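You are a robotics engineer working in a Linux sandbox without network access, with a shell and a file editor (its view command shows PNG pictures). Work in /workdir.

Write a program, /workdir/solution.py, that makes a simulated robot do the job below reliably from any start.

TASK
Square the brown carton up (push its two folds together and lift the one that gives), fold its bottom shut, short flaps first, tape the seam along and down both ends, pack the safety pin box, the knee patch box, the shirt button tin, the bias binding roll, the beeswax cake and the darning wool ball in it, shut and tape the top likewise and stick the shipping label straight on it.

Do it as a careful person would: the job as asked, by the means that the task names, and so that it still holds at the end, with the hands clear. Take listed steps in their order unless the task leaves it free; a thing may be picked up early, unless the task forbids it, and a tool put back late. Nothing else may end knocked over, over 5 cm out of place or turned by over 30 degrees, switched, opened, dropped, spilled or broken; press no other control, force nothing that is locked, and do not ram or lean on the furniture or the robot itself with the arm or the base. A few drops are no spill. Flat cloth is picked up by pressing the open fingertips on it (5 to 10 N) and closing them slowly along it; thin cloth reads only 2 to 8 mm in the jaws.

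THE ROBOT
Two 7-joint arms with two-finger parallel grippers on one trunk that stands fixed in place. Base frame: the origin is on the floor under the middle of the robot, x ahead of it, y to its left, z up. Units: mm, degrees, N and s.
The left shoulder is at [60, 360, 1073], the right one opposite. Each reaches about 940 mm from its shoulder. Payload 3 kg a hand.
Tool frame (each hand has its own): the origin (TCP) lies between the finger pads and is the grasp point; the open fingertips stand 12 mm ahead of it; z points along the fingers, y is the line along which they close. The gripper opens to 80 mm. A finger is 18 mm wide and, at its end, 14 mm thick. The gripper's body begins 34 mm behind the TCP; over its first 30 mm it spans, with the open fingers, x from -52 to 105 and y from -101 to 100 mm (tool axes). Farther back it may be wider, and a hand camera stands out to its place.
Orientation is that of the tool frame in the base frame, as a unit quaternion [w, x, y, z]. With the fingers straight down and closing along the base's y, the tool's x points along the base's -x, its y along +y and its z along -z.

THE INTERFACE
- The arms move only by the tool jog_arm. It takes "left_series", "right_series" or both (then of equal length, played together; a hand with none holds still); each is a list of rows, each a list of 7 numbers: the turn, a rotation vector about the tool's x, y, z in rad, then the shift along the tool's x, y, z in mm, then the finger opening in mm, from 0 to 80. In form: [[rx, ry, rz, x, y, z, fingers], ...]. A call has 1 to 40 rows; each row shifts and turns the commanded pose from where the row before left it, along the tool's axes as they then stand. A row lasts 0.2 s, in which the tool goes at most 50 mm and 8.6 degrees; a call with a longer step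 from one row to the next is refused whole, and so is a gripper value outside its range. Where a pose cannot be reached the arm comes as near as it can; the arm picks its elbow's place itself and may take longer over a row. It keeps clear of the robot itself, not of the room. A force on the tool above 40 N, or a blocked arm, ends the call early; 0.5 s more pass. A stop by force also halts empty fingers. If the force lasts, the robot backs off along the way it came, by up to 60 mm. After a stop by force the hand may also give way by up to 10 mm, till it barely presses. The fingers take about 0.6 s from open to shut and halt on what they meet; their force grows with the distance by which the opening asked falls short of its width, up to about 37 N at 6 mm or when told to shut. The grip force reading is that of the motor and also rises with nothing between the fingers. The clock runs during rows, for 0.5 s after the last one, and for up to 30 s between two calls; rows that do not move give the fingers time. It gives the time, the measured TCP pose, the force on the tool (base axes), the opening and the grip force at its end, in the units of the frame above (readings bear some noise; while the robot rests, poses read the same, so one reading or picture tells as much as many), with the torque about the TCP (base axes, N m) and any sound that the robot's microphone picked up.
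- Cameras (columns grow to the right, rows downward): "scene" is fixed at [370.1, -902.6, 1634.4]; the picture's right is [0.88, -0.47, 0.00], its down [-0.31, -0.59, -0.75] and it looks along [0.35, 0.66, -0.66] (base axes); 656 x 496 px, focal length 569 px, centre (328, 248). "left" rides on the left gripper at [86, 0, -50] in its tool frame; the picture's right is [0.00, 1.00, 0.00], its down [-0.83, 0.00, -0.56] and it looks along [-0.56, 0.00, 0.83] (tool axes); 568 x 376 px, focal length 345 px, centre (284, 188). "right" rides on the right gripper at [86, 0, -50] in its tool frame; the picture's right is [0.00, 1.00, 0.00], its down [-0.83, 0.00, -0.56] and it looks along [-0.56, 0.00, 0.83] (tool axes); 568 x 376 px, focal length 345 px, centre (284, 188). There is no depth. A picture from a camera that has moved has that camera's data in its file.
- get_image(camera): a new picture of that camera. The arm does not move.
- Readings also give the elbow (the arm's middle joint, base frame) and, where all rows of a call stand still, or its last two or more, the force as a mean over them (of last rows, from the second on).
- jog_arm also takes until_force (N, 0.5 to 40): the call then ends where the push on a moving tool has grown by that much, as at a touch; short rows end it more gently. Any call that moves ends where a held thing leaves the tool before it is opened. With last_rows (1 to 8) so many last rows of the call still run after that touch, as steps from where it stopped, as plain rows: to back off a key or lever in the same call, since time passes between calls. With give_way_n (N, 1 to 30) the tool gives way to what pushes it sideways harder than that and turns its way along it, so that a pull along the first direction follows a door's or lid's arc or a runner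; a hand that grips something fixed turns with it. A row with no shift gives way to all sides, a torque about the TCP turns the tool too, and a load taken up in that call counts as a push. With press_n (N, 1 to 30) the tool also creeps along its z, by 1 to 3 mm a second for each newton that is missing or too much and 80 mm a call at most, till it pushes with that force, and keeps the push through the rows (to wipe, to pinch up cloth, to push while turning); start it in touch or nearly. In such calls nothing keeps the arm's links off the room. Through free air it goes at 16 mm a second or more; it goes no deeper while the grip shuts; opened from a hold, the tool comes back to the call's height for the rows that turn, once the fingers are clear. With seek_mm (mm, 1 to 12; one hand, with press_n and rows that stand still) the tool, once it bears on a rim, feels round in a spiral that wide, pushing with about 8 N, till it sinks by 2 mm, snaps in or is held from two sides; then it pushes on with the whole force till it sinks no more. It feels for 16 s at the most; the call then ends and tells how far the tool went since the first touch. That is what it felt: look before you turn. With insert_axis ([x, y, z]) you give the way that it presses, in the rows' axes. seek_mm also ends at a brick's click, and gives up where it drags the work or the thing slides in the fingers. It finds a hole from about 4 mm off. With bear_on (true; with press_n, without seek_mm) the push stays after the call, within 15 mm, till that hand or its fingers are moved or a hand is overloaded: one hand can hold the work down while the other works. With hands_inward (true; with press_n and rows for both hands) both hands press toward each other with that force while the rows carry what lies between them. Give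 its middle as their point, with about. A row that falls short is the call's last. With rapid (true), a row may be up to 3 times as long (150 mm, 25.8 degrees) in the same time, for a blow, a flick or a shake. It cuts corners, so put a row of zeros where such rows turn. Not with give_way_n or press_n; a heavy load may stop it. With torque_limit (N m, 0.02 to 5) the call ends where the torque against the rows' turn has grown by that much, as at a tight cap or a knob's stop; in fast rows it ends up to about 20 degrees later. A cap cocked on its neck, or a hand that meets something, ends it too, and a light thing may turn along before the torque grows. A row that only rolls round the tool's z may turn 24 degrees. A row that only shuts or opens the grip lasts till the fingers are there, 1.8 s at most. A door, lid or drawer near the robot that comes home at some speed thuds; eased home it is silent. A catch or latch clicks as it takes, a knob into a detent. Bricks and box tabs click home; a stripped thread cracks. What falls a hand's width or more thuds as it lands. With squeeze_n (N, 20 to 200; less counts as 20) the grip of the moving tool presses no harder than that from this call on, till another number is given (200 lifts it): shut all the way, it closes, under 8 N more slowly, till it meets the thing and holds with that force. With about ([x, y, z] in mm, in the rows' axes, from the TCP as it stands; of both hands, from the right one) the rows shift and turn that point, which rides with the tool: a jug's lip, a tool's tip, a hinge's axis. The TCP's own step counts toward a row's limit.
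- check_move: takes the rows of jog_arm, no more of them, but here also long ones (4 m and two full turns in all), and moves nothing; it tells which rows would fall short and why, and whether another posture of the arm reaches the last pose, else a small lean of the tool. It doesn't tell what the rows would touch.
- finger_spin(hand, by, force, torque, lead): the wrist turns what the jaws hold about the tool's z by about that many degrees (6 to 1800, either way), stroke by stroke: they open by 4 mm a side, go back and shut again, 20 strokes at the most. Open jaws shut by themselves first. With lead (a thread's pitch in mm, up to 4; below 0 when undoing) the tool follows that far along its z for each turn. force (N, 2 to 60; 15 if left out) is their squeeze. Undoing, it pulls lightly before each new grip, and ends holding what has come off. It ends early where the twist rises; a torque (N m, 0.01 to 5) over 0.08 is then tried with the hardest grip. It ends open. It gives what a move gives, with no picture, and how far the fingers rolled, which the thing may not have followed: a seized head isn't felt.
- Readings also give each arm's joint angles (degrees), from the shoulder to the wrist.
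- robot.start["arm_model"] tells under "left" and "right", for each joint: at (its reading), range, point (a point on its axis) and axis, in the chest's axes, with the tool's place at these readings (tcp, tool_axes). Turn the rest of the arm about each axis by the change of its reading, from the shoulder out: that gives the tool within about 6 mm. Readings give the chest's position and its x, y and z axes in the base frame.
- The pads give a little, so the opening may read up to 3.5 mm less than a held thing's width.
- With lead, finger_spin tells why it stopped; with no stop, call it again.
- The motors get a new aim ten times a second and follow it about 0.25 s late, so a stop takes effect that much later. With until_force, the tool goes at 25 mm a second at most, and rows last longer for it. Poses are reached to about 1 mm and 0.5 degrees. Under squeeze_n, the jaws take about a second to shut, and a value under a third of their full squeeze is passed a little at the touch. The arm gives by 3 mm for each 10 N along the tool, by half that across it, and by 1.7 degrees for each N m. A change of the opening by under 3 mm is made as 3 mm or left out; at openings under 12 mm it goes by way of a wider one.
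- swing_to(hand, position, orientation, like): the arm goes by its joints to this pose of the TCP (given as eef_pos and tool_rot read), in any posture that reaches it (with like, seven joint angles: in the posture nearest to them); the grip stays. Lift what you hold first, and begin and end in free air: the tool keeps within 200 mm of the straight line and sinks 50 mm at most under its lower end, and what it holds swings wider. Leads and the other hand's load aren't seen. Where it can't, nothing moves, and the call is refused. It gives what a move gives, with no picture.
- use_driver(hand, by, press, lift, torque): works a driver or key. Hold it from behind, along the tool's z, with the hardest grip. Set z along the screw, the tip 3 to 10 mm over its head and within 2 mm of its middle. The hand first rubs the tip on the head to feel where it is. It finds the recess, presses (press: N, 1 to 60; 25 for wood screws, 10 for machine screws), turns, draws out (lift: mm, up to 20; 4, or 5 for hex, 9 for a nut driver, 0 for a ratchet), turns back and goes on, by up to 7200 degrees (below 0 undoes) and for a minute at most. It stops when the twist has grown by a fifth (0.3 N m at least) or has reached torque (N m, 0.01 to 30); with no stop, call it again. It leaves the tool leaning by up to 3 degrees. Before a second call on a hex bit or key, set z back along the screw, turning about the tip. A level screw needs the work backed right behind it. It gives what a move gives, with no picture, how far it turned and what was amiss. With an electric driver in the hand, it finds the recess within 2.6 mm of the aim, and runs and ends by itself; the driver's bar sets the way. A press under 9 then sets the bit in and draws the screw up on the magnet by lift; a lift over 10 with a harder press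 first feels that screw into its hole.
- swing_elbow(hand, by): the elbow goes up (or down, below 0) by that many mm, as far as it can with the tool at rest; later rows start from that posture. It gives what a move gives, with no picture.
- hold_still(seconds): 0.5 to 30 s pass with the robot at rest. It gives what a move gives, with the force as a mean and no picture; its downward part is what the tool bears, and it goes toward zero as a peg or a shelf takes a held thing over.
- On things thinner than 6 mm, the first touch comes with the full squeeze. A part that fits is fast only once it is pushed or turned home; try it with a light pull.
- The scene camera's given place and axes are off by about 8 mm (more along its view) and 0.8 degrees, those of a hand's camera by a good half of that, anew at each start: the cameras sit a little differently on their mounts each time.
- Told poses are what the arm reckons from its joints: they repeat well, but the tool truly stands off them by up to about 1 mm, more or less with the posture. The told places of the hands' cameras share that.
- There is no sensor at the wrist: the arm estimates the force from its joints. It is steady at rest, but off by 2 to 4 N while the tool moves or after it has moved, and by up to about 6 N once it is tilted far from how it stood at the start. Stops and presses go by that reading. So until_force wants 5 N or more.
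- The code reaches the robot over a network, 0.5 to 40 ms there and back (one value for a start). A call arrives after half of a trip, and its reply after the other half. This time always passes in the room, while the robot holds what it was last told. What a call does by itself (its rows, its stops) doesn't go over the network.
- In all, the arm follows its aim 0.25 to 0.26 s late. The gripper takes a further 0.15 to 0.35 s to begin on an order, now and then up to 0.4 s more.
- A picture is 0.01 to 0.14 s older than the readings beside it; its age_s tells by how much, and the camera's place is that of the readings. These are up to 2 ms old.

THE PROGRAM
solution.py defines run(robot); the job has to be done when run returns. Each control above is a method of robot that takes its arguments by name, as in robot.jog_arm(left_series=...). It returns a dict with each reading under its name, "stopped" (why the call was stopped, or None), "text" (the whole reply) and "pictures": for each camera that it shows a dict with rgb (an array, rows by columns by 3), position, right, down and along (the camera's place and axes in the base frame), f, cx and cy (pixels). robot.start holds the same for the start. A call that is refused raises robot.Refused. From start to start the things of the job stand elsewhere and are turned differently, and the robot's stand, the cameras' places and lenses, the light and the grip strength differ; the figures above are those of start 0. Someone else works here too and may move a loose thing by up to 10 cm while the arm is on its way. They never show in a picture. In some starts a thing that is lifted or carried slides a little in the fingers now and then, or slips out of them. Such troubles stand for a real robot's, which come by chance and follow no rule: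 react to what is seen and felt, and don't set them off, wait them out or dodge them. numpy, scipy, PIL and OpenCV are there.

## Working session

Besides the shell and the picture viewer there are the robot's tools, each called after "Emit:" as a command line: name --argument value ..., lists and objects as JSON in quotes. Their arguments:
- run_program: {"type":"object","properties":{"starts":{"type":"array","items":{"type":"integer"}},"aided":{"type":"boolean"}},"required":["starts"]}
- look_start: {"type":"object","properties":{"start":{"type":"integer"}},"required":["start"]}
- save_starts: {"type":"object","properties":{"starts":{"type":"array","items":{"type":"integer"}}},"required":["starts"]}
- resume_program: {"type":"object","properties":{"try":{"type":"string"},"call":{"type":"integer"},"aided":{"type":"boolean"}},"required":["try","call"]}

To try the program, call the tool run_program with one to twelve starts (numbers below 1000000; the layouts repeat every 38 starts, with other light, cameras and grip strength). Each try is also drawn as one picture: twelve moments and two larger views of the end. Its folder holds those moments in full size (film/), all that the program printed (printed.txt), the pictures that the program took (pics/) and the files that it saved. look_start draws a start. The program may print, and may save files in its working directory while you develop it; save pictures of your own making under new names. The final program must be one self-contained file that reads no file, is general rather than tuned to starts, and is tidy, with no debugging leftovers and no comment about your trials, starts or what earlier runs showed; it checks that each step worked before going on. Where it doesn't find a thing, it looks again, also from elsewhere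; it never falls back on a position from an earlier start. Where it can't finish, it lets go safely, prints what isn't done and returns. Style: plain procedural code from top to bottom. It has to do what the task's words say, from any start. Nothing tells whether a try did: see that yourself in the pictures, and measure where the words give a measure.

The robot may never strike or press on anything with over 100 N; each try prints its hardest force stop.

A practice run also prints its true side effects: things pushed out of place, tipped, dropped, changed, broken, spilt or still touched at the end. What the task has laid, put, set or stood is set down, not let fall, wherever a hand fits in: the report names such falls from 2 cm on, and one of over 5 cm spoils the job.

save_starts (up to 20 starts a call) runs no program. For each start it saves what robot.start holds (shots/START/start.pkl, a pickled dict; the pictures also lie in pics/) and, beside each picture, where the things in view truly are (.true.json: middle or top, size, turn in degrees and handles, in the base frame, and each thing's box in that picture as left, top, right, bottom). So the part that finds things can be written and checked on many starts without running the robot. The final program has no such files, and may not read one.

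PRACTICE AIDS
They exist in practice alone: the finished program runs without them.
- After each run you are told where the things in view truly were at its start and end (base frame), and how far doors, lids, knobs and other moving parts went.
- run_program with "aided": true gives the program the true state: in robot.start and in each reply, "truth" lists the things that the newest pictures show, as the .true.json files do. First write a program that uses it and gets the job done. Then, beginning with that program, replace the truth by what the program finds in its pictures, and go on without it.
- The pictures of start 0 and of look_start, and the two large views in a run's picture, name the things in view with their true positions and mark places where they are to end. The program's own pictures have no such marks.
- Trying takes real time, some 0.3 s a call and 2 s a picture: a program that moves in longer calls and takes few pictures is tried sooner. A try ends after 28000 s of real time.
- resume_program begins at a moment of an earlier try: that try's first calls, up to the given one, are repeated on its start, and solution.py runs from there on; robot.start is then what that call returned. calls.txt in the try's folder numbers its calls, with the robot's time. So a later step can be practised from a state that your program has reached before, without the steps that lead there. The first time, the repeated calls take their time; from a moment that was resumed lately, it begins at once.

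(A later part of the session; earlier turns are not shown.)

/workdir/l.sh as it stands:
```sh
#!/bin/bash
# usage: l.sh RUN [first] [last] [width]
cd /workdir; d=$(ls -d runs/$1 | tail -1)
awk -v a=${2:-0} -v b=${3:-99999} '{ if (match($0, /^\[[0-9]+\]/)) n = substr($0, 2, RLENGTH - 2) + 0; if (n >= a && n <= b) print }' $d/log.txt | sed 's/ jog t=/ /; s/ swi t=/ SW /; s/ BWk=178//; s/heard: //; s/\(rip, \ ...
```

Emit:
run_program --starts '[152,154,155,158,161,168,172,174,176,183,189,173]'

```text
start 152: the program ran to its end; ended at 844 s after 392 calls; force stops 0; side effects: none; picture: runs/111_start152/film.png
truly, at the start (base frame, mm): brown carton middle [670.0, -89.0, 882.0], turned -70.0 degrees; safety pin box middle [651.0, 142.0, 896.0], turned 4.0 degrees; brown carton inside top [633.0, -103.0, 958.0], turned -70.0 degrees; knee patch box middle [743.0, 141.0, 898.0], turned -4.0 degrees; shirt button tin middle [835.0, 140.0, 897.0], turned 4.0 degrees; bias binding roll middle [652.0, 234.0, 899.0], turned -4.0 degrees; beeswax cake middle [744.0, 233.0, 896.0], turned 4.0 degrees; darning wool ball middle [836.0, 232.0, 901.0], turned -4.0 degrees; shipping label middle [647.0, -592.0, 955.0], turned -83.0 degrees; brown carton back bottom flap middle [641.0, -259.0, 891.0], turned to 0.0 degrees (shut 90.0, open 0.0); brown carton right bottom flap middle [657.0, -291.0, 884.0], turned to -0.0 degrees (shut 90.0, open 0.0); brown carton front bottom flap middle [591.0, -118.0, 882.0], turned to 0.0 degrees (shut 90.0, open 0.0); brown carton back wall middle [720.0, -231.0, 891.0], turned to 178.0 degrees (shut 90.0, open 0.0); brown carton left bottom flap middle [583.0, -83.0, 888.0], turned to 0.0 degrees (shut 90.0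, open 0.0); brown carton right wall middle [732.0, -264.0, 884.0], turned to 2.0 degrees (shut 90.0, open 0.0); brown carton left wall middle [658.0, -56.0, 888.0], turned to 2.0 degrees (shut 90.0, open 0.0)
truly, at the end (base frame, mm): brown carton middle [682.0, -50.0, 927.0], turned -86.0 degrees; shipping label middle [607.0, -52.0, 975.0], turned 4.0 degrees; repair ticket middle [620.0, 510.0, 881.0], turned -90.0 degrees; label feeder middle [673.0, -589.0, 917.0], turned -83.0 degrees; brown carton right top flap middle [610.0, -128.0, 969.0], turned to 90.0 degrees (shut 90.0, open 0.0); gummed tape dispenser lever middle [755.0, 672.0, 1066.0], turned to -0.0 degrees (shut 0.0, open 65.0); brown carton right wall middle [612.0, -166.0, 927.0], turned to 89.9 degrees (shut 90.0, open 0.0); rubber stamp middle [720.0, 510.0, 919.0], turned -90.0 degrees; teal tape gun middle [709.0, -440.0, 909.0], turned 0.0 degrees
truly, parts that move: brown carton back bottom flap turns from 90 (shut) to 0 (open) degrees: 0 at the start, -12.9 to 90.3 on the way, 90 at the end; brown carton right bottom flap turns from 90 (shut) to 0 (open) degrees: -0 at the start, -0 to 90 on the way, 89.7 at the end; brown carton front bottom flap turns from 90 (shut) to 0 (open) degrees: 0 at the start, -6.9 to 90.3 on the way, 90 at the end; brown carton back wall turns from 90 (shut) to 0 (open) degrees: 178 at the start, 89.6 to 178 on the way, 90.1 at the end; brown carton left bottom flap turns from 90 (shut) to 0 (open) degrees: 0 at the start, 0 to 90 on the way, 89.7 at the end; brown carton right wall turns from 90 (shut) to 0 (open) degrees: 2 at the start, 2 to 90.4 on the way, 89.9 at the end; brown carton left wall turns from 90 (shut) to 0 (open) degrees: 2 at the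 start, 2 to 90.4 on the way, 89.9 at the end; gummed tape dispenser lever turns from 0 (shut) to 65 (open) degrees: -0 at the start, -0 to -0 on the way, -0 at the end
ALL DONE

start 154: the program ran to its end; ended at 801 s after 386 calls; force stops 0; side effects: kit box back top is still touched; kit box front top is still touched; picture: runs/111_start154/film.png
truly, at the start (base frame, mm): brown carton middle [535.0, -10.0, 882.0], turned -90.0 degrees; safety pin box middle [464.0, 275.0, 896.0], turned -13.0 degrees; brown carton inside top [495.0, -10.0, 958.0], turned -90.0 degrees; knee patch box middle [552.0, 248.0, 898.0], turned -21.0 degrees; shirt button tin middle [640.0, 221.0, 897.0], turned -13.0 degrees; bias binding roll middle [490.0, 363.0, 899.0], turned -21.0 degrees; beeswax cake middle [578.0, 336.0, 896.0], turned -13.0 degrees; darning wool ball middle [666.0, 309.0, 901.0], turned -21.0 degrees; shipping label middle [484.0, -510.0, 955.0], turned -90.0 degrees; brown carton back wall middle [535.0, -160.0, 891.0], turned to 178.0 degrees (shut 90.0, open 0.0); brown carton back bottom flap middle [451.0, -160.0, 891.0], turned to 0.0 degrees (shut 90.0, open 0.0); brown carton right bottom flap middle [455.0, -195.0, 884.0], turned to -0.0 degrees (shut 90.0, open 0.0); brown carton right wall middle [535.0, -195.0, 884.0], turned to 2.0 degrees (shut 90.0, open 0.0); brown carton back top flap middle [619.0, -160.0, 891.0], turned to 0.0 degrees (shut 90.0, open 0.0); brown carton front bottom flap middle [451.0, -10.0, 882.0], turned to 0.0 degrees (shut 90.0, open 0.0); teal tape gun middle [560.0, -370.0, 909.0], turned 0.0 degrees
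truly, at the end (base frame, mm): brown carton middle [670.0, -1.0, 927.0], turned -83.0 degrees; shipping label middle [484.0, -510.0, 955.0], turned -90.0 degrees; brown carton left top flap middle [585.0, 63.0, 969.0], turned to 90.0 degrees (shut 90.0, open 0.0); brown carton left wall middle [581.0, 101.0, 927.0], turned to 89.9 degrees (shut 90.0, open 0.0); brown carton back top flap middle [556.0, -14.0, 973.0], turned to 90.3 degrees (shut 90.0, open 0.0); brown carton front top flap middle [632.0, -5.0, 973.0], turned to 90.3 degrees (shut 90.0, open 0.0); brown carton left bottom flap middle [585.0, 63.0, 885.0], turned to 89.7 degrees (shut 90.0, open 0.0); brown carton back wall middle [518.0, -19.0, 927.0], turned to 90.1 degrees (shut 90.0, open 0.0); brown carton right top flap middle [603.0, -83.0, 969.0], turned to 90.0 degrees (shut 90.0, open 0.0); brown carton right wall middle [607.0, -121.0, 927.0], turned to 89.9 degrees (shut 90.0, open 0.0); order tray middle [566.0, 292.0, 887.0], turned -17.0 degrees; packing table top center drawer middle [591.0, -100.0, 677.0], slid to 0.0 (shut 0.0, open 288.0); paste dauber middle [950.0, 170.0, 909.0], turned 90.0 degrees; label feeder middle [510.0, -510.0, 917.0], turned -90.0 degrees; paste pot middle [960.0, 250.0, 894.0], turned -90.0 degrees; teal tape gun middle [745.0, -447.0, 929.0], turned 76.0 degrees
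truly, parts that move: brown carton back wall turns from 90 (shut) to 0 (open) degrees: 178 at the start, 89.6 to 178 on the way, 90.1 at the end; brown carton back bottom flap turns from 90 (shut) to 0 (open) degrees: 0 at the start, -11.1 to 90.3 on the way, 90 at the end; brown carton right bottom flap turns from 90 (shut) to 0 (open) degrees: -0 at the start, -0 to 90 on the way, 89.7 at the end; brown carton right wall turns from 90 (shut) to 0 (open) degrees: 2 at the start, 2 to 90.4 on the way, 89.9 at the end; brown carton back top flap turns from 90 (shut) to 0 (open) degrees: 0 at the start, -109.1 to 90.3 on the way, 90.3 at the end; brown carton front bottom flap turns from 90 (shut) to 0 (open) degrees: 0 at the start, -7.3 to 90.3 on the way, 90 at the end; gummed tape dispenser lever turns from 0 (shut) to 65 (open) degrees: -0 at the start, -0 to -0 on the way, -0 at the end; brown carton front top flap turns from 90 (shut) to 0 (open) degrees: 0 at the start, -109.5 to 90.3 on the way, 90.3 at the end
Once more: the tape gun slipped out of the fingers.
Once more: the tape gun slipped out of the fingers.
TROUBLE in taping the top the tape gun was not found where it fell

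start 155: the program ran to its end; ended at 818 s after 386 calls; force stops 0; side effects: none; picture: runs/111_start155/film.png
truly, at the start (base frame, mm): brown carton middle [714.0, 76.0, 882.0], turned -80.0 degrees; safety pin box middle [862.0, 448.0, 896.0], turned -157.0 degrees; brown carton inside top [675.0, 69.0, 958.0], turned -80.0 degrees; knee patch box middle [774.0, 418.0, 898.0], turned -165.0 degrees; shirt button tin middle [687.0, 389.0, 897.0], turned -157.0 degrees; bias binding roll middle [891.0, 361.0, 899.0], turned -165.0 degrees; beeswax cake middle [804.0, 331.0, 896.0], turned -157.0 degrees; darning wool ball middle [717.0, 302.0, 901.0], turned -165.0 degrees; shipping label middle [722.0, -508.0, 955.0], turned -102.0 degrees; order tray middle [789.0, 375.0, 887.0], turned -161.0 degrees; brown carton back bottom flap middle [657.0, -87.0, 891.0], turned to 0.0 degrees (shut 90.0, open 0.0); brown carton right bottom flap middle [667.0, -120.0, 884.0], turned to -0.0 degrees (shut 90.0, open 0.0); brown carton left bottom flap middle [629.0, 96.0, 888.0], turned to 0.0 degrees (shut 90.0, open 0.0); repair ticket middle [670.0, 610.0, 881.0], turned -90.0 degrees; brown carton left wall middle [707.0, 110.0, 888.0], turned to 2.0 degrees (shut 90.0, open 0.0); brown carton back wall middle [740.0, -72.0, 891.0], turned to 178.0 degrees (shut 90.0, open 0.0)
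truly, at the end (base frame, mm): brown carton middle [738.0, -2.0, 927.0], turned -83.0 degrees; shipping label middle [661.0, -12.0, 975.0], turned 7.0 degrees
truly, parts that move: brown carton back bottom flap turns from 90 (shut) to 0 (open) degrees: 0 at the start, -12 to 90.3 on the way, 90 at the end; brown carton right bottom flap turns from 90 (shut) to 0 (open) degrees: -0 at the start, -0 to 90 on the way, 89.7 at the end; brown carton left bottom flap turns from 90 (shut) to 0 (open) degrees: 0 at the start, 0 to 90 on the way, 89.7 at the end; brown carton left wall turns from 90 (shut) to 0 (open) degrees: 2 at the start, 2 to 90.4 on the way, 89.9 at the end; brown carton back wall turns from 90 (shut) to 0 (open) degrees: 178 at the start, 89.6 to 178 on the way, 90.1 at the end; brown carton front bottom flap turns from 90 (shut) to 0 (open) degrees: 0 at the start, -6.8 to 90.3 on the way, 90 at the end; brown carton left top flap turns from 90 (shut) to 0 (open) degrees: 0 at the start, -47.2 to 90 on the way, 90 at the end; brown carton right wall turns from 90 (shut) to 0 (open) degrees: 2 at the start, 2 to 90.4 on the way, 89.9 at the end
ALL DONE

start 158: the program ran to its end; ended at 814 s after 383 calls; force stops 0; side effects: none; picture: runs/111_start158/film.png
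truly, at the start (base frame, mm): brown carton middle [658.0, 21.0, 882.0], turned -81.0 degrees; safety pin box middle [857.0, 322.0, 896.0], turned 176.0 degrees; brown carton inside top [619.0, 14.0, 958.0], turned -81.0 degrees; knee patch box middle [765.0, 335.0, 898.0], turned 168.0 degrees; shirt button tin middle [674.0, 348.0, 897.0], turned 176.0 degrees; bias binding roll middle [844.0, 230.0, 899.0], turned 168.0 degrees; beeswax cake middle [753.0, 243.0, 896.0], turned 176.0 degrees; darning wool ball middle [661.0, 256.0, 901.0], turned 168.0 degrees; shipping label middle [691.0, -504.0, 955.0], turned -88.0 degrees; brown carton back bottom flap middle [599.0, -141.0, 891.0], turned to 0.0 degrees (shut 90.0, open 0.0); brown carton front bottom flap middle [575.0, 7.0, 882.0], turned to 0.0 degrees (shut 90.0, open 0.0); brown carton back wall middle [682.0, -127.0, 891.0], turned to 178.0 degrees (shut 90.0, open 0.0); brown carton left bottom flap middle [573.0, 42.0, 888.0], turned to 0.0 degrees (shut 90.0, open 0.0); brown carton left wall middle [652.0, 55.0, 888.0], turned to 2.0 degrees (shut 90.0, open 0.0); brown carton back top flap middle [765.0, -114.0, 891.0], turned to 0.0 degrees (shut 90.0, open 0.0); brown carton front top flap middle [741.0, 34.0, 882.0], turned to 0.0 degrees (shut 90.0, open 0.0)
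truly, at the end (base frame, mm): brown carton middle [686.0, -3.0, 927.0], turned -83.0 degrees; shipping label middle [607.0, -15.0, 975.0], turned 7.0 degrees; label feeder middle [717.0, -503.0, 917.0], turned -88.0 degrees
truly, parts that move: brown carton back bottom flap turns from 90 (shut) to 0 (open) degrees: 0 at the start, -10.9 to 90.3 on the way, 90 at the end; brown carton front bottom flap turns from 90 (shut) to 0 (open) degrees: 0 at the start, -6.8 to 90.3 on the way, 90 at the end; brown carton back wall turns from 90 (shut) to 0 (open) degrees: 178 at the start, 89.5 to 178 on the way, 90.2 at the end; brown carton left bottom flap turns from 90 (shut) to 0 (open) degrees: 0 at the start, 0 to 90 on the way, 89.7 at the end; brown carton left wall turns from 90 (shut) to 0 (open) degrees: 2 at the start, 2 to 90.5 on the way, 89.8 at the end; brown carton back top flap turns from 90 (shut) to 0 (open) degrees: 0 at the start, -110.1 to 90.3 on the way, 90.3 at the end; brown carton front top flap turns from 90 (shut) to 0 (open) degrees: 0 at the start, -109.1 to 90.3 on the way, 90.3 at the end; brown carton right top flap turns from 90 (shut) to 0 (open) degrees: -0 at the start, -47.3 to 90 on the way, 90 at the end
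ALL DONE

start 161: the program ran to its end; ended at 858 s after 403 calls; force stops 0; side effects: none; picture: runs/111_start161/film.png
truly, at the start (base frame, mm): brown carton middle [550.0, -35.0, 882.0], turned 30.0 degrees; safety pin box middle [528.0, 239.0, 896.0], turned 10.0 degrees; brown carton inside top [569.0, -69.0, 958.0], turned 30.0 degrees; knee patch box middle [620.0, 249.0, 898.0], turned 2.0 degrees; shirt button tin middle [711.0, 258.0, 897.0], turned 10.0 degrees; bias binding roll middle [518.0, 330.0, 899.0], turned 2.0 degrees; beeswax cake middle [610.0, 340.0, 896.0], turned 10.0 degrees; darning wool ball middle [701.0, 350.0, 901.0], turned 2.0 degrees; shipping label middle [506.0, -598.0, 955.0], turned -120.0 degrees; brown carton left bottom flap middle [559.0, -122.0, 888.0], turned to 0.0 degrees (shut 90.0, open 0.0); brown carton front bottom flap middle [591.0, -108.0, 882.0], turned to 0.0 degrees (shut 90.0, open 0.0); brown carton left wall middle [519.0, -52.0, 888.0], turned to 2.0 degrees (shut 90.0, open 0.0); order tray middle [615.0, 294.0, 887.0], turned 6.0 degrees; teal tape gun middle [546.0, -435.0, 909.0], turned -3.0 degrees; brown carton left top flap middle [479.0, 17.0, 888.0], turned to 0.0 degrees (shut 90.0, open 0.0); brown carton back top flap middle [638.0, 113.0, 891.0], turned to 0.0 degrees (shut 90.0, open 0.0)
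truly, at the end (base frame, mm): brown carton middle [673.0, -3.0, 927.0], turned -83.0 degrees; shipping label middle [596.0, -12.0, 975.0], turned 7.0 degrees; gummed tape dispenser lever middle [605.0, 672.0, 1066.0], turned to -0.0 degrees (shut 0.0, open 65.0); teal tape gun middle [547.0, -437.0, 909.0], turned -3.0 degrees; repair ticket middle [470.0, 510.0, 881.0], turned -90.0 degrees; label feeder middle [529.0, -611.0, 917.0], turned -120.0 degrees; order tray middle [615.0, 290.0, 887.0], turned 5.0 degrees
truly, parts that move: brown carton left bottom flap turns from 90 (shut) to 0 (open) degrees: 0 at the start, 0 to 90 on the way, 89.7 at the end; brown carton front bottom flap turns from 90 (shut) to 0 (open) degrees: 0 at the start, -6.8 to 90.3 on the way, 90 at the end; brown carton left wall turns from 90 (shut) to 0 (open) degrees: 2 at the start, 2 to 90.4 on the way, 90.1 at the end; brown carton left top flap turns from 90 (shut) to 0 (open) degrees: 0 at the start, -47.3 to 90 on the way, 90 at the end; brown carton back top flap turns from 90 (shut) to 0 (open) degrees: 0 at the start, -109.5 to 90.3 on the way, 90.3 at the end; brown carton front top flap turns from 90 (shut) to 0 (open) degrees: 0 at the start, -110 to 90.3 on the way, 90.3 at the end; brown carton back bottom flap turns from 90 (shut) to 0 (open) degrees: 0 at the start, -11.4 to 90.3 on the way, 90 at the end; brown carton back wall turns from 90 (shut) to 0 (open) degrees: 178 at the start, 89.6 to 178 on the way, 89.9 at the end
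ALL DONE

start 168: the program ran to its end; ended at 917 s after 424 calls; force stops 0; side effects: none; picture: runs/111_start168/film.png
truly, at the start (base frame, mm): brown carton middle [604.0, -55.0, 882.0], turned -28.0 degrees; safety pin box middle [560.0, 278.0, 896.0], turned -18.0 degrees; brown carton inside top [586.0, -90.0, 958.0], turned -28.0 degrees; knee patch box middle [645.0, 244.0, 898.0], turned -26.0 degrees; shirt button tin middle [731.0, 210.0, 897.0], turned -18.0 degrees; bias binding roll middle [594.0, 363.0, 899.0], turned -26.0 degrees; beeswax cake middle [680.0, 329.0, 896.0], turned -18.0 degrees; darning wool ball middle [765.0, 295.0, 901.0], turned -26.0 degrees; shipping label middle [585.0, -606.0, 955.0], turned -65.0 degrees; brown carton left bottom flap middle [536.0, -110.0, 888.0], turned to 0.0 degrees (shut 90.0, open 0.0); brown carton front bottom flap middle [565.0, -129.0, 882.0], turned to 0.0 degrees (shut 90.0, open 0.0); brown carton left wall middle [573.0, -39.0, 888.0], turned to 2.0 degrees (shut 90.0, open 0.0); brown carton back bottom flap middle [698.0, -199.0, 891.0], turned to 0.0 degrees (shut 90.0, open 0.0); brown carton left top flap middle [611.0, 32.0, 888.0], turned to 0.0 degrees (shut 90.0, open 0.0); order tray middle [663.0, 286.0, 887.0], turned -22.0 degrees; teal tape gun middle [593.0, -420.0, 909.0], turned 0.0 degrees
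truly, at the end (base frame, mm): brown carton middle [672.0, -6.0, 927.0], turned -83.0 degrees; shipping label middle [599.0, -12.0, 975.0], turned 7.0 degrees; repair ticket middle [520.0, 510.0, 881.0], turned -90.0 degrees; gummed tape dispenser lever middle [655.0, 672.0, 1066.0], turned to -0.0 degrees (shut 0.0, open 65.0); teal tape gun middle [593.0, -418.0, 909.0], turned 0.0 degrees; rubber stamp middle [620.0, 510.0, 919.0], turned -90.0 degrees; label feeder middle [609.0, -595.0, 917.0], turned -65.0 degrees; order tray middle [663.0, 286.0, 887.0], turned -22.0 degrees
truly, parts that move: brown carton left bottom flap turns from 90 (shut) to 0 (open) degrees: 0 at the start, 0 to 90 on the way, 89.7 at the end; brown carton front bottom flap turns from 90 (shut) to 0 (open) degrees: 0 at the start, -6.5 to 90.3 on the way, 90 at the end; brown carton left wall turns from 90 (shut) to 0 (open) degrees: 2 at the start, 2 to 90.4 on the way, 90 at the end; brown carton back bottom flap turns from 90 (shut) to 0 (open) degrees: 0 at the start, -10.5 to 90.3 on the way, 90 at the end; brown carton left top flap turns from 90 (shut) to 0 (open) degrees: 0 at the start, -47.5 to 90 on the way, 90 at the end; brown carton back wall turns from 90 (shut) to 0 (open) degrees: 178 at the start, 89.6 to 178 on the way, 90 at the end; gummed tape dispenser lever turns from 0 (shut) to 65 (open) degrees: -0 at the start, -0 to -0 on the way, -0 at the end; brown carton back top flap turns from 90 (shut) to 0 (open) degrees: 0 at the start, -110 to 90.3 on the way, 90.3 at the end
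ALL DONE

start 172: the program ran to its end; ended at 312 s after 152 calls; force stops 0; side effects: none; picture: runs/111_start172/film.png
truly, at the start (base frame, mm): brown carton middle [635.0, -60.0, 882.0], turned -90.0 degrees; safety pin box middle [665.0, 319.0, 896.0], turned -75.0 degrees; brown carton inside top [595.0, -60.0, 958.0], turned -90.0 degrees; knee patch box middle [683.0, 228.0, 898.0], turned -83.0 degrees; shirt button tin middle [700.0, 138.0, 897.0], turned -75.0 degrees; bias binding roll middle [755.0, 336.0, 899.0], turned -83.0 degrees; beeswax cake middle [773.0, 246.0, 896.0], turned -75.0 degrees; darning wool ball middle [791.0, 156.0, 901.0], turned -83.0 degrees; shipping label middle [584.0, -560.0, 955.0], turned -90.0 degrees; order tray middle [728.0, 237.0, 887.0], turned -79.0 degrees; brown carton back bottom flap middle [551.0, -210.0, 891.0], turned to 0.0 degrees (shut 90.0, open 0.0); brown carton back wall middle [635.0, -210.0, 891.0], turned to 178.0 degrees (shut 90.0, open 0.0); brown carton front bottom flap middle [551.0, -60.0, 882.0], turned to 0.0 degrees (shut 90.0, open 0.0); brown carton left bottom flap middle [555.0, -25.0, 888.0], turned to 0.0 degrees (shut 90.0, open 0.0); brown carton left wall middle [635.0, -25.0, 888.0], turned to 2.0 degrees (shut 90.0, open 0.0); brown carton back top flap middle [719.0, -210.0, 891.0], turned to 0.0 degrees (shut 90.0, open 0.0)
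truly, at the end (base frame, mm): brown carton middle [512.0, -71.0, 1001.0], turned -83.0 degrees; safety pin box middle [665.0, 319.0, 896.0], turned -75.0 degrees; brown carton inside top [588.0, -62.0, 1041.0], turned -83.0 degrees; knee patch box middle [683.0, 228.0, 898.0], turned -83.0 degrees; shirt button tin middle [700.0, 138.0, 897.0], turned -75.0 degrees; bias binding roll middle [755.0, 336.0, 899.0], turned -83.0 degrees; beeswax cake middle [773.0, 246.0, 896.0], turned -75.0 degrees; darning wool ball middle [791.0, 156.0, 901.0], turned -83.0 degrees; shipping label middle [584.0, -560.0, 955.0], turned -90.0 degrees; brown carton right bottom flap middle [597.0, -135.0, 1043.0], turned to 90.0 degrees (shut 90.0, open 0.0); gummed tape dispenser lever middle [705.0, 672.0, 1066.0], turned to -0.0 degrees (shut 0.0, open 65.0); brown carton right wall middle [602.0, -172.0, 1001.0], turned to 90.4 degrees (shut 90.0, open 0.0); brown carton front bottom flap middle [550.0, -67.0, 1047.0], turned to 90.3 degrees (shut 90.0, open 0.0); brown carton back bottom flap middle [626.0, -56.0, 1047.0], turned to 90.3 degrees (shut 90.0, open 0.0); rubber stamp middle [670.0, 510.0, 919.0], turned -90.0 degrees; teal tape gun middle [574.0, -420.0, 941.0], turned 116.0 degrees
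truly, parts that move: brown carton back bottom flap turns from 90 (shut) to 0 (open) degrees: 0 at the start, -10.3 to 90.3 on the way, 90.3 at the end; brown carton back wall turns from 90 (shut) to 0 (open) degrees: 178 at the start, 89.5 to 178 on the way, 89.6 at the end; brown carton front bottom flap turns from 90 (shut) to 0 (open) degrees: 0 at the start, -7.1 to 90.3 on the way, 90.3 at the end; brown carton left bottom flap turns from 90 (shut) to 0 (open) degrees: 0 at the start, 0 to 90 on the way, 90 at the end; brown carton left wall turns from 90 (shut) to 0 (open) degrees: 2 at the start, 2 to 90.5 on the way, 90.4 at the end; brown carton back top flap turns from 90 (shut) to 0 (open) degrees: 0 at the start, -0.8 to 0 on the way, -0.8 at the end; brown carton front top flap turns from 90 (shut) to 0 (open) degrees: 0 at the start, 0 to 1.4 on the way, 1.3 at the end; brown carton right top flap turns from 90 (shut) to 0 (open) degrees: -0 at the start, -0 to 1.1 on the way, 1.1 at the end
Once more: the tape gun slipped out of the fingers.
TROUBLE in taping the bottom the tape gun was not found where it fell

start 174: the program ran to its end; ended at 830 s after 393 calls; force stops 0; side effects: none; picture: runs/111_start174/film.png
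truly, at the start (base frame, mm): brown carton middle [591.0, -95.0, 882.0], turned -98.0 degrees; safety pin box middle [742.0, 305.0, 896.0], turned -138.0 degrees; brown carton inside top [552.0, -90.0, 958.0], turned -98.0 degrees; knee patch box middle [669.0, 248.0, 898.0], turned -146.0 degrees; shirt button tin middle [596.0, 192.0, 897.0], turned -138.0 degrees; bias binding roll middle [798.0, 232.0, 899.0], turned -146.0 degrees; beeswax cake middle [725.0, 176.0, 896.0], turned -138.0 degrees; darning wool ball middle [652.0, 119.0, 901.0], turned -146.0 degrees; shipping label middle [510.0, -637.0, 955.0], turned -111.0 degrees; brown carton back wall middle [572.0, -244.0, 891.0], turned to 178.0 degrees (shut 90.0, open 0.0); brown carton right wall middle [567.0, -279.0, 884.0], turned to 2.0 degrees (shut 90.0, open 0.0); brown carton back bottom flap middle [489.0, -233.0, 891.0], turned to 0.0 degrees (shut 90.0, open 0.0); brown carton right bottom flap middle [488.0, -268.0, 884.0], turned to -0.0 degrees (shut 90.0, open 0.0); brown carton back top flap middle [655.0, -255.0, 891.0], turned to 0.0 degrees (shut 90.0, open 0.0); teal tape gun middle [621.0, -479.0, 909.0], turned 4.0 degrees; brown carton front bottom flap middle [508.0, -84.0, 882.0], turned to 0.0 degrees (shut 90.0, open 0.0)
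truly, at the end (base frame, mm): brown carton middle [670.0, -96.0, 927.0], turned -91.0 degrees; shipping label middle [592.0, -91.0, 975.0], turned -1.0 degrees; gummed tape dispenser lever middle [655.0, 622.0, 1066.0], turned to -0.0 degrees (shut 0.0, open 65.0); repair ticket middle [520.0, 460.0, 881.0], turned -90.0 degrees; rubber stamp middle [620.0, 460.0, 919.0], turned -90.0 degrees; teal tape gun middle [623.0, -475.0, 909.0], turned 3.0 degrees; label feeder middle [535.0, -646.0, 917.0], turned -111.0 degrees; brown carton right top flap middle [593.0, -169.0, 969.0], turned to 90.0 degrees (shut 90.0, open 0.0); brown carton right wall middle [592.0, -207.0, 927.0], turned to 89.9 degrees (shut 90.0, open 0.0); brown carton back top flap middle [555.0, -95.0, 973.0], turned to 90.3 degrees (shut 90.0, open 0.0)
truly, parts that move: brown carton back wall turns from 90 (shut) to 0 (open) degrees: 178 at the start, 89.7 to 178 on the way, 90.1 at the end; brown carton right wall turns from 90 (shut) to 0 (open) degrees: 2 at the start, 2 to 90.3 on the way, 89.9 at the end; brown carton back bottom flap turns from 90 (shut) to 0 (open) degrees: 0 at the start, -12.2 to 90.2 on the way, 90 at the end; brown carton right bottom flap turns from 90 (shut) to 0 (open) degrees: -0 at the start, -0 to 90 on the way, 89.7 at the end; brown carton back top flap turns from 90 (shut) to 0 (open) degrees: 0 at the start, -110.5 to 90.3 on the way, 90.3 at the end; brown carton front bottom flap turns from 90 (shut) to 0 (open) degrees: 0 at the start, -6.8 to 90.3 on the way, 90 at the end; brown carton left top flap turns from 90 (shut) to 0 (open) degrees: 0 at the start, -47.2 to 90 on the way, 90 at the end; brown carton front top flap turns from 90 (shut) to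 0 (open) degrees: 0 at the start, -108.7 to 90.3 on the way, 90.2 at the end
ALL DONE

start 176: the program ran to its end; ended at 259 s after 126 calls; force stops 0; side effects: kit gun is still touched; picture: runs/111_start176/film.png
truly, at the start (base frame, mm): brown carton middle [680.0, 0.0, 882.0], turned -74.0 degrees; safety pin box middle [827.0, 334.0, 896.0], turned 158.0 degrees; brown carton inside top [642.0, -11.0, 958.0], turned -74.0 degrees; knee patch box middle [744.0, 374.0, 898.0], turned 150.0 degrees; shirt button tin middle [661.0, 414.0, 897.0], turned 158.0 degrees; bias binding roll middle [787.0, 251.0, 899.0], turned 150.0 degrees; beeswax cake middle [704.0, 291.0, 896.0], turned 158.0 degrees; darning wool ball middle [621.0, 331.0, 901.0], turned 150.0 degrees; shipping label middle [670.0, -535.0, 955.0], turned -91.0 degrees; brown carton back bottom flap middle [641.0, -168.0, 891.0], turned to 0.0 degrees (shut 90.0, open 0.0); brown carton back wall middle [721.0, -145.0, 891.0], turned to 178.0 degrees (shut 90.0, open 0.0); brown carton front bottom flap middle [599.0, -23.0, 882.0], turned to 0.0 degrees (shut 90.0, open 0.0); repair ticket middle [620.0, 560.0, 881.0], turned -90.0 degrees; brown carton left bottom flap middle [593.0, 11.0, 888.0], turned to 0.0 degrees (shut 90.0, open 0.0); order tray middle [724.0, 332.0, 887.0], turned 154.0 degrees; rubber stamp middle [720.0, 560.0, 919.0], turned -90.0 degrees
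truly, at the end (base frame, mm): safety pin box middle [827.0, 334.0, 896.0], turned 158.0 degrees; brown carton inside top [606.0, -17.0, 1041.0], turned -79.0 degrees; knee patch box middle [744.0, 374.0, 898.0], turned 150.0 degrees; shirt button tin middle [661.0, 414.0, 897.0], turned 158.0 degrees; bias binding roll middle [787.0, 251.0, 899.0], turned 150.0 degrees; beeswax cake middle [704.0, 291.0, 896.0], turned 158.0 degrees; shipping label middle [670.0, -535.0, 955.0], turned -91.0 degrees; teal tape gun middle [563.0, 200.0, 1225.0], turned -80.0 degrees; brown carton front bottom flap middle [568.0, -25.0, 1047.0], turned to 90.3 degrees (shut 90.0, open 0.0); brown carton back bottom flap middle [644.0, -9.0, 1047.0], turned to 90.3 degrees (shut 90.0, open 0.0); rubber stamp middle [720.0, 560.0, 919.0], turned -90.0 degrees; brown carton back wall middle [682.0, -2.0, 1001.0], turned to 90.0 degrees (shut 90.0, open 0.0); order tray middle [724.0, 332.0, 887.0], turned 154.0 degrees; repair ticket middle [620.0, 560.0, 881.0], turned -90.0 degrees; ink pad middle [900.0, 560.0, 888.0], turned -90.0 degrees
truly, parts that move: brown carton back bottom flap turns from 90 (shut) to 0 (open) degrees: 0 at the start, -11 to 90.3 on the way, 90.3 at the end; brown carton back wall turns from 90 (shut) to 0 (open) degrees: 178 at the start, 89.6 to 178 on the way, 90 at the end; brown carton front bottom flap turns from 90 (shut) to 0 (open) degrees: 0 at the start, -6.7 to 90.3 on the way, 90.3 at the end; brown carton left bottom flap turns from 90 (shut) to 0 (open) degrees: 0 at the start, 0 to 90 on the way, 90 at the end; brown carton left wall turns from 90 (shut) to 0 (open) degrees: 2 at the start, 2 to 90.4 on the way, 90 at the end; brown carton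 back top flap turns from 90 (shut) to 0 (open) degrees: 0 at the start, -0.9 to 0.5 on the way, 0.3 at the end; brown carton front top flap turns from 90 (shut) to 0 (open) degrees: 0 at the start, 0 to 1.4 on the way, 1.4 at the end; brown carton right bottom flap turns from 90 (shut) to 0 (open) degrees: -0 at the start, -0 to 90 on the way, 90 at the end
TROUBLE in taping the bottom the tape was not cut

start 183: the program ran to its end; ended at 870 s after 413 calls; force stops 0; side effects: none; picture: runs/111_start183/film.png
truly, at the start (base frame, mm): brown carton middle [635.0, -110.0, 882.0], turned -90.0 degrees; safety pin box middle [677.0, 275.0, 896.0], turned -89.0 degrees; brown carton inside top [595.0, -110.0, 958.0], turned -90.0 degrees; knee patch box middle [671.0, 183.0, 898.0], turned -97.0 degrees; shirt button tin middle [666.0, 91.0, 897.0], turned -89.0 degrees; bias binding roll middle [768.0, 269.0, 899.0], turned -97.0 degrees; beeswax cake middle [763.0, 177.0, 896.0], turned -89.0 degrees; darning wool ball middle [757.0, 85.0, 901.0], turned -97.0 degrees; shipping label middle [584.0, -610.0, 955.0], turned -90.0 degrees; brown carton back bottom flap middle [551.0, -260.0, 891.0], turned to 0.0 degrees (shut 90.0, open 0.0); brown carton back wall middle [635.0, -260.0, 891.0], turned to 178.0 degrees (shut 90.0, open 0.0); brown carton back top flap middle [719.0, -260.0, 891.0], turned to 0.0 degrees (shut 90.0, open 0.0); teal tape gun middle [660.0, -470.0, 909.0], turned 0.0 degrees; brown carton front bottom flap middle [551.0, -110.0, 882.0], turned to 0.0 degrees (shut 90.0, open 0.0); order tray middle [717.0, 180.0, 887.0], turned -93.0 degrees; brown carton left bottom flap middle [555.0, -75.0, 888.0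], turned to 0.0 degrees (shut 90.0, open 0.0)
truly, at the end (base frame, mm): brown carton middle [673.0, -103.0, 927.0], turned -91.0 degrees; shipping label middle [596.0, -102.0, 975.0], turned -1.0 degrees; brown carton right top flap middle [595.0, -175.0, 969.0], turned to 90.0 degrees (shut 90.0, open 0.0); label feeder middle [610.0, -610.0, 917.0], turned -90.0 degrees; brown carton right wall middle [594.0, -213.0, 927.0], turned to 90.0 degrees (shut 90.0, open 0.0); teal tape gun middle [661.0, -468.0, 909.0], turned -1.0 degrees; brown carton back top flap middle [558.0, -101.0, 973.0], turned to 90.3 degrees (shut 90.0, open 0.0)
truly, parts that move: brown carton back bottom flap turns from 90 (shut) to 0 (open) degrees: 0 at the start, -11.2 to 90.3 on the way, 90 at the end; brown carton back wall turns from 90 (shut) to 0 (open) degrees: 178 at the start, 89.6 to 178 on the way, 90 at the end; brown carton back top flap turns from 90 (shut) to 0 (open) degrees: 0 at the start, -109.4 to 90.3 on the way, 90.3 at the end; brown carton front bottom flap turns from 90 (shut) to 0 (open) degrees: 0 at the start, -6.9 to 90.3 on the way, 90 at the end; brown carton left bottom flap turns from 90 (shut) to 0 (open) degrees: 0 at the start, 0 to 90 on the way, 89.7 at the end; brown carton left wall turns from 90 (shut) to 0 (open) degrees: 2 at the start, 2 to 90.4 on the way, 90 at the end; brown carton right bottom flap turns from 90 (shut) to 0 (open) degrees: -0 at the start, -0 to 90 on the way, 89.7 at the end; brown carton left top flap turns from 90 (shut) to 0 (open) degrees: 0 at the start, -47.3 to 90 on the way, 90 at the end
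ALL DONE

start 189: the program ran to its end; ended at 960 s after 466 calls; force stops 0; side effects: none; picture: runs/111_start189/film.png
truly, at the start (base frame, mm): brown carton middle [735.0, -60.0, 882.0], turned -90.0 degrees; safety pin box middle [831.0, 372.0, 896.0], turned -84.0 degrees; brown carton inside top [695.0, -60.0, 958.0], turned -90.0 degrees; knee patch box middle [834.0, 280.0, 898.0], turned -92.0 degrees; shirt button tin middle [837.0, 188.0, 897.0], turned -84.0 degrees; bias binding roll middle [923.0, 374.0, 899.0], turned -92.0 degrees; beeswax cake middle [926.0, 282.0, 896.0], turned -84.0 degrees; darning wool ball middle [929.0, 190.0, 901.0], turned -92.0 degrees; shipping label middle [684.0, -560.0, 955.0], turned -90.0 degrees; brown carton back bottom flap middle [651.0, -210.0, 891.0], turned to 0.0 degrees (shut 90.0, open 0.0); brown carton front bottom flap middle [651.0, -60.0, 882.0], turned to 0.0 degrees (shut 90.0, open 0.0); brown carton left bottom flap middle [655.0, -25.0, 888.0], turned to 0.0 degrees (shut 90.0, open 0.0); brown carton right bottom flap middle [655.0, -245.0, 884.0], turned to -0.0 degrees (shut 90.0, open 0.0); brown carton back wall middle [735.0, -210.0, 891.0], turned to 178.0 degrees (shut 90.0, open 0.0); brown carton left wall middle [735.0, -25.0, 888.0], turned to 2.0 degrees (shut 90.0, open 0.0); brown carton right wall middle [735.0, -245.0, 884.0], turned to 2.0 degrees (shut 90.0, open 0.0)
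truly, at the end (base frame, mm): brown carton middle [732.0, -3.0, 927.0], turned -83.0 degrees; shipping label middle [655.0, -15.0, 975.0], turned 7.0 degrees; repair ticket middle [670.0, 510.0, 881.0], turned -90.0 degrees; label feeder middle [710.0, -560.0, 917.0], turned -90.0 degrees
truly, parts that move: brown carton back bottom flap turns from 90 (shut) to 0 (open) degrees: 0 at the start, -10.6 to 90.2 on the way, 90 at the end; brown carton front bottom flap turns from 90 (shut) to 0 (open) degrees: 0 at the start, -6.6 to 90.3 on the way, 90 at the end; brown carton left bottom flap turns from 90 (shut) to 0 (open) degrees: 0 at the start, 0 to 90 on the way, 89.7 at the end; brown carton right bottom flap turns from 90 (shut) to 0 (open) degrees: -0 at the start, -0 to 90 on the way, 89.7 at the end; brown carton back wall turns from 90 (shut) to 0 (open) degrees: 178 at the start, 89.5 to 178 on the way, 90.5 at the end; brown carton left wall turns from 90 (shut) to 0 (open) degrees: 2 at the start, 2 to 90.5 on the way, 89.5 at the end; brown carton right wall turns from 90 (shut) to 0 (open) degrees: 2 at the start, 2 to 90.5 on the way, 89.5 at the end; brown carton right top flap turns from 90 (shut) to 0 (open) degrees: -0 at the start, -46.7 to 90 on the way, 90 at the end
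Once more: the tape did not take all the way.
ALL DONE

start 173: the program ran to its end; ended at 854 s after 408 calls; force stops 0; side effects: none; picture: runs/111_start173/film.png
truly, at the start (base frame, mm): brown carton middle [685.0, -110.0, 882.0], turned -90.0 degrees; safety pin box middle [874.0, 212.0, 896.0], turned 167.0 degrees; brown carton inside top [645.0, -110.0, 958.0], turned -90.0 degrees; knee patch box middle [787.0, 239.0, 898.0], turned 159.0 degrees; shirt button tin middle [699.0, 267.0, 897.0], turned 167.0 degrees; bias binding roll middle [847.0, 124.0, 899.0], turned 159.0 degrees; beeswax cake middle [759.0, 151.0, 896.0], turned 167.0 degrees; darning wool ball middle [671.0, 179.0, 901.0], turned 159.0 degrees; shipping label middle [634.0, -610.0, 955.0], turned -90.0 degrees; brown carton back bottom flap middle [601.0, -260.0, 891.0], turned to 0.0 degrees (shut 90.0, open 0.0); repair ticket middle [620.0, 460.0, 881.0], turned -90.0 degrees; rubber stamp middle [720.0, 460.0, 919.0], turned -90.0 degrees; brown carton back wall middle [685.0, -260.0, 891.0], turned to 178.0 degrees (shut 90.0, open 0.0); order tray middle [773.0, 195.0, 887.0], turned 163.0 degrees; brown carton back top flap middle [769.0, -260.0, 891.0], turned to 0.0 degrees (shut 90.0, open 0.0); brown carton front bottom flap middle [601.0, -110.0, 882.0], turned to 0.0 degrees (shut 90.0, open 0.0)
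truly, at the end (base frame, mm): brown carton middle [690.0, -29.0, 927.0], turned -86.0 degrees; shipping label middle [612.0, -31.0, 975.0], turned 4.0 degrees; label feeder middle [660.0, -610.0, 917.0], turned -90.0 degrees
truly, parts that move: brown carton back bottom flap turns from 90 (shut) to 0 (open) degrees: 0 at the start, -12.2 to 90.3 on the way, 90 at the end; brown carton back wall turns from 90 (shut) to 0 (open) degrees: 178 at the start, 89.6 to 178 on the way, 90.1 at the end; brown carton back top flap turns from 90 (shut) to 0 (open) degrees: 0 at the start, -109.2 to 90.3 on the way, 90.3 at the end; brown carton front bottom flap turns from 90 (shut) to 0 (open) degrees: 0 at the start, -6.4 to 90.3 on the way, 90 at the end; brown carton left bottom flap turns from 90 (shut) to 0 (open) degrees: 0 at the start, 0 to 90 on the way, 89.7 at the end; brown carton left wall turns from 90 (shut) to 0 (open) degrees: 2 at the start, 2 to 90.5 on the way, 89.9 at the end; brown carton right top flap turns from 90 (shut) to 0 (open) degrees: -0 at the start, -47.4 to 90 on the way, 90 at the end; brown carton right bottom flap turns from 90 (shut) to 0 (open) degrees: -0 at the start, -0 to 90 on the way, 89.7 at the end
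ALL DONE
```

```bash
cd /workdir && ./l.sh 111_start176 98 130 230; echo; ./l.sh 111_start172 98 160 200
```

```text
[98] press:1196 209 |l 600,62,1063.1 F=0.3,-1.4,13.5 g=35.1 |r 617,-147,1194.9 F=-0.2,-2.8,-4.0 g=21.8 TIGHT r j5=-156
[99] press:1196 209 |l 600,62,1063.1 F=0.0,-1.3,13.6 g=35.1 |r 618,-145,1195.4 F=-0.5,-1.7,-3.6 g=21.8 TIGHT r j5=-156
[100] press:1196 210 |l 600,62,1063.1 F=-0.8,-0.4,13.9 g=35.1 |r 617,-142,1195.0 F=-1.0,-4.3,-4.4 g=21.8 TIGHT r j5=-155
[101] press:1196 211 |l 600,62,1063.1 F=-1.0,0.0,13.8 g=35.1 |r 617,-141,1195.3 F=-1.3,-5.9,-3.6 g=21.8
[102] run_tape:1206 215 |l 600,62,1063.1 F=0.2,-1.5,13.8 g=35.1 |r 612,-118,1256.2 F=-2.5,-2.6,-4.7 g=21.8 <rip, rip>
[103] press:1196 216 |l 600,61,1063.3 F=0.6,-3.7,13.7 g=35.1 |r 612,-119,1250.9 F=-2.3,-0.1,1.8 g=21.8 <rip>
[104] press:1196 217 |l 600,61,1063.3 F=0.5,-3.6,13.9 g=35.1 |r 612,-120,1250.9 F=-3.3,0.9,4.3 g=21.8
[105] run_tape:1210 219 |l 600,61,1063.3 F=0.4,-3.8,13.7 g=35.1 |r 608,-97,1250.8 F=-0.6,-3.4,5.6 g=21.8 <rip>
[106] run_tape:1213 222 |l 706,449,1252.5 F=-0.3,-0.4,-0.6 g=35.9
[107] run_tape:1214 SW 225 |l 705,451,1252.9 F=-1.7,0.5,-0.6 g=35.9 q=-52,6,46,93,-2,62,-7
[108] run_tape:1215 232 |r 545,211,1190.3 F=-0.9,-1.6,2.5 g=21.8 <rip+ rip>
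[109] run_tape:1216 234 |r 534,267,1087.0 F=-1.5,-1.0,1.3 g=21.8 <rip>
[110] run_tape:1219 238 |l 595,-4,1079.6 F=0.0,0.3,0.3 g=19.9
[111] run_tape:1220 240 |l 595,-4,1061.6 F=0.4,-1.6,2.7 g=19.9
[112] bear_down:985 240 |l 596,-5,1061.1 F=0.9,-2.0,8.0 g=19.9
[113] bear_down:985 241 |l 596,-5,1061.0 F=0.2,-1.6,12.7 g=19.9
[114] bear_down:985 242 |l 596,-5,1061.0 F=0.2,-1.6,12.7 g=19.9
[115] bear_down:985 242 |l 596,-5,1061.0 F=-0.2,-1.2,14.8 g=19.9
[116] run_tape:1223 245 |l 596,-5,1061.0 F=-0.2,-1.4,14.9 g=19.9 |r 529,293,1074.5 F=-2.2,0.3,-2.4 g=21.8
[117] press:1196 246 |l 596,-5,1061.0 F=0.1,-1.8,14.7 g=19.9 |r 529,285,1077.1 F=-2.4,4.2,-4.9 g=21.8 <rip>
[118] press:1196 248 |l 596,-5,1061.0 F=-0.6,-1.1,15.3 g=19.9 |r 531,276,1090.6 F=-2.6,3.8,-5.7 g=21.8
[119] press:1196 248 |l 596,-5,1061.0 F=0.0,-1.9,14.9 g=19.9 |r 531,276,1090.6 F=-3.4,4.7,-5.0 g=21.8
[120] press:1196 250 |l 596,-5,1061.0 F=0.1,-1.7,14.8 g=19.9 |r 533,263,1100.6 F=-2.0,6.1,-4.7 g=21.8 <rip>
[121] run_tape:1227 251 |l 596,-5,1061.0 F=-0.1,-1.3,14.9 g=19.9 |r 534,272,1100.2 F=-1.4,-2.4,-5.0 g=21.8
[122] run_tape:1230 255 |l 705,450,1252.5 F=-1.2,-0.3,-0.7 g=19.9
[123] run_tape:1231 259 |r 539,244,1250.1 F=-1.0,-0.4,-5.3 g=21.8
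TROUBLE the tape was not cut ['do:1584', 'tape_bottom:1509', 'tape_seam:1285', 'run_tape:1232']

[98] has_moved:611 photo right
   find tape gun [ 6.611e+02 -4.186e+02 -3.000e-01] true None
[99] take_gun:1156 205 |l 590,12,1062.9 F=-2.2,-1.7,11.5 g=34.8 |r 616,-436,973.8 F=0.8,0.0,-0.1 g=39.8
[100] take_gun:1157 208 |l 590,12,1062.9 F=-2.7,-1.3,11.7 g=34.8 |r 615,-436,923.9 F=0.3,0.2,-0.9 g=39.8
[101] take_gun:1158 209 |l 590,12,1062.9 F=-2.4,-1.4,11.6 g=34.8 |r 615,-436,923.2 F=0.2,0.2,-0.8 g=21.8
[102] take_gun:1161 211 |l 590,12,1062.9 F=-2.6,-0.8,12.6 g=34.8 |r 615,-436,1053.0 F=0.9,-0.7,-4.8 g=21.8
[103] run_tape:1203 217 |l 590,12,1062.9 F=-1.4,-0.8,11.6 g=34.8 |r 593,-203,1194.8 F=1.1,-1.0,-2.8 g=21.8 TIGHT r j5=-158
[104] press:1196 218 |l 590,12,1062.9 F=-1.6,-0.8,11.8 g=34.8 |r 592,-193,1194.6 F=1.8,-1.8,-3.9 g=21.8 TIGHT r j5=-155
[105] press:1196 219 |l 590,12,1062.9 F=-2.0,-0.4,12.1 g=34.8 |r 591,-190,1194.8 F=0.7,-1.6,-3.9 g=21.8
[106] press:1196 220 |l 590,12,1062.9 F=-1.9,-0.4,11.9 g=34.8 |r 591,-188,1194.7 F=1.4,-4.4,-3.3 g=21.8
[107] press:1196 220 |l 590,12,1062.9 F=-1.9,-0.3,11.9 g=34.8 |r 591,-186,1194.9 F=1.4,-5.1,-4.1 g=21.8
[108] run_tape:1206 225 |l 590,12,1062.9 F=-3.3,-0.4,12.7 g=34.8 |r 588,-164,1256.3 F=2.0,-2.6,-2.8 g=21.8 <rip, rip>
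[109] press:1196 226 |l 590,12,1062.9 F=-2.8,-0.4,12.5 g=34.8 |r 588,-164,1249.6 F=1.1,-2.1,1.6 g=21.8 <rip>
[110] press:1196 227 |l 590,12,1062.9 F=-2.5,-0.6,12.2 g=34.8 |r 588,-164,1249.6 F=1.0,-2.1,5.4 g=21.8
[111] run_tape:1210 228 |l 590,12,1062.9 F=-2.6,-0.3,12.2 g=34.8 |r 586,-142,1249.5 F=1.3,-0.9,6.5 g=21.8 <rip>
[112] run_tape:1213 232 |l 706,448,1253.6 F=-4.0,-1.6,0.2 g=35.8 |r 586,-142,1249.5 F=1.7,-0.4,6.5 g=21.8
[113] run_tape:1214 SW 236 |l 705,450,1253.3 F=-2.2,0.4,0.4 g=35.8 |r 586,-142,1249.5 F=2.5,-1.9,8.1 g=21.8 q=-46,5,39,93,-1,62,-7
[114] run_tape:1215 243 |r 548,169,1187.8 F=1.0,-2.2,3.3 g=22.2 <rip+ rip>
[115] run_tape:1216 245 |r 541,227,1085.8 F=2.8,-0.4,-0.1 g=22.4 <rip>
[116] run_tape:1219 249 |l 580,-46,1079.6 F=-3.4,0.0,1.0 g=19.8
[117] run_tape:1220 251 |l 580,-45,1061.0 F=-3.5,-1.1,0.2 g=19.8
[118] bear_down:985 251 |l 580,-45,1060.8 F=-3.8,-0.3,7.1 g=19.8
[119] bear_down:985 252 |l 580,-45,1060.8 F=-4.5,0.8,11.5 g=19.8
[120] bear_down:985 253 |l 580,-45,1060.7 F=-4.7,1.2,13.5 g=19.8
[121] bear_down:985 253 |l 580,-45,1060.7 F=-4.8,1.5,15.4 g=19.8
[122] run_tape:1223 257 |l 581,-45,1060.6 F=-4.2,1.3,15.4 g=19.8 |r 539,251,1072.2 F=0.9,-0.4,-3.7 g=21.8
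[123] press:1196 258 |l 581,-45,1060.5 F=-3.1,-0.3,14.7 g=19.8 |r 538,244,1076.8 F=1.3,5.3,-2.6 g=21.8 <rip>
[124] press:1196 259 |l 581,-46,1060.5 F=-2.9,-1.8,15.6 g=19.8 |r 540,235,1088.0 F=1.0,5.7,-3.2 g=21.8 <rip>
[125] press:1196 261 |l 581,-46,1060.5 F=-3.1,-1.4,15.6 g=19.8 |r 542,221,1099.7 F=1.9,3.4,-3.8 g=21.8 <rip>
[126] press:1196 262 |l 581,-46,1060.5 F=-3.0,-2.1,15.4 g=19.8 |r 541,221,1099.9 F=2.5,5.5,-3.2 g=21.8
[127] run_tape:1227 263 |l 581,-46,1060.5 F=-3.2,-1.8,15.5 g=19.8 |r 542,230,1099.2 F=1.6,-1.4,-4.0 g=21.8
[128] run_tape:1230 267 |l 705,450,1253.1 F=-3.3,-2.9,-0.1 g=19.8
[129] run_tape:1231 270 |r 545,202,1248.6 F=1.7,-0.8,-3.0 g=21.8 <snap>
[130] run_tape:1233 273 |r 593,-202,1276.4 F=1.7,-0.9,-3.2 g=21.8
[131] put_gun_back:1169 274 |r 657,-362,1206.9 F=2.4,-2.6,1.1 g=0.0 <thud> <stopped in row 6 (right hand): the held thing left the tool>
[132] clear_of_seam:1265 276 |r 657,-362,1206.9 F=3.5,-2.8,0.8 g=49.7
[133] park:323 SW 280 |r 420,-430,1230.5 F=2.1,-0.5,-0.9 g=49.7 q=-10,-34,-0,128,-0,86,-11
[134] face:340 SW 285 |r 719,-442,1270.7 F=0.6,-0.8,-0.5 g=49.7 q=-2,0,-6,101,6,45,-191
[135] look_down:596 photo right
[136] face:340 SW 287 |r 519,-443,1270.4 F=1.4,-1.3,1.1 g=49.7 q=22,-40,-27,134,-20,49,-175
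[137] look_down:596 photo right
   find tape gun None true None
   find standing tape gun None true None
[138] face:340 SW 292 |r 720,-443,1270.4 F=1.5,-0.9,-0.1 g=49.7 q=0,0,-8,101,6,45,-191
[139] look_down:596 photo right
[140] face:340 SW 294 |r 518,-442,1271.0 F=1.2,-0.9,0.7 g=49.7 q=22,-40,-27,134,-20,49,-175
[141] look_down:596 photo right
   find tape gun None true None
   find standing tape gun None true None
[142] face:340 SW 300 |r 719,-592,1271.1 F=-0.8,-0.3,-0.7 g=49.7 q=93,-24,-102,91,-18,51,-189
[143] look_down:596 photo right
[144] face:340 SW 303 |r 519,-593,1271.2 F=0.5,-1.2,1.2 g=49.7 q=39,-47,-51,124,-34,56,-181
[145] look_down:596 photo right
   find tape gun None true None
   find standing tape gun None true None
[146] face:340 SW 308 |r 719,-292,1270.7 F=0.1,-1.9,0.5 g=49.7 q=8,-0,-1,102,-5,45,-171
[147] look_down:596 photo right
[148] face:340 SW 310 |r 519,-293,1270.2 F=0.0,-0.9,1.7 g=49.7 q=11,-36,-1,136,-9,46,-165
[149] look_down:596 photo right
   find tape gun None true None
   find standing tape gun None true None
TROUBLE the tape gun was not found where it fell ['do:1584', 'tape_bottom:1509', 'tape_seam:1298']
```

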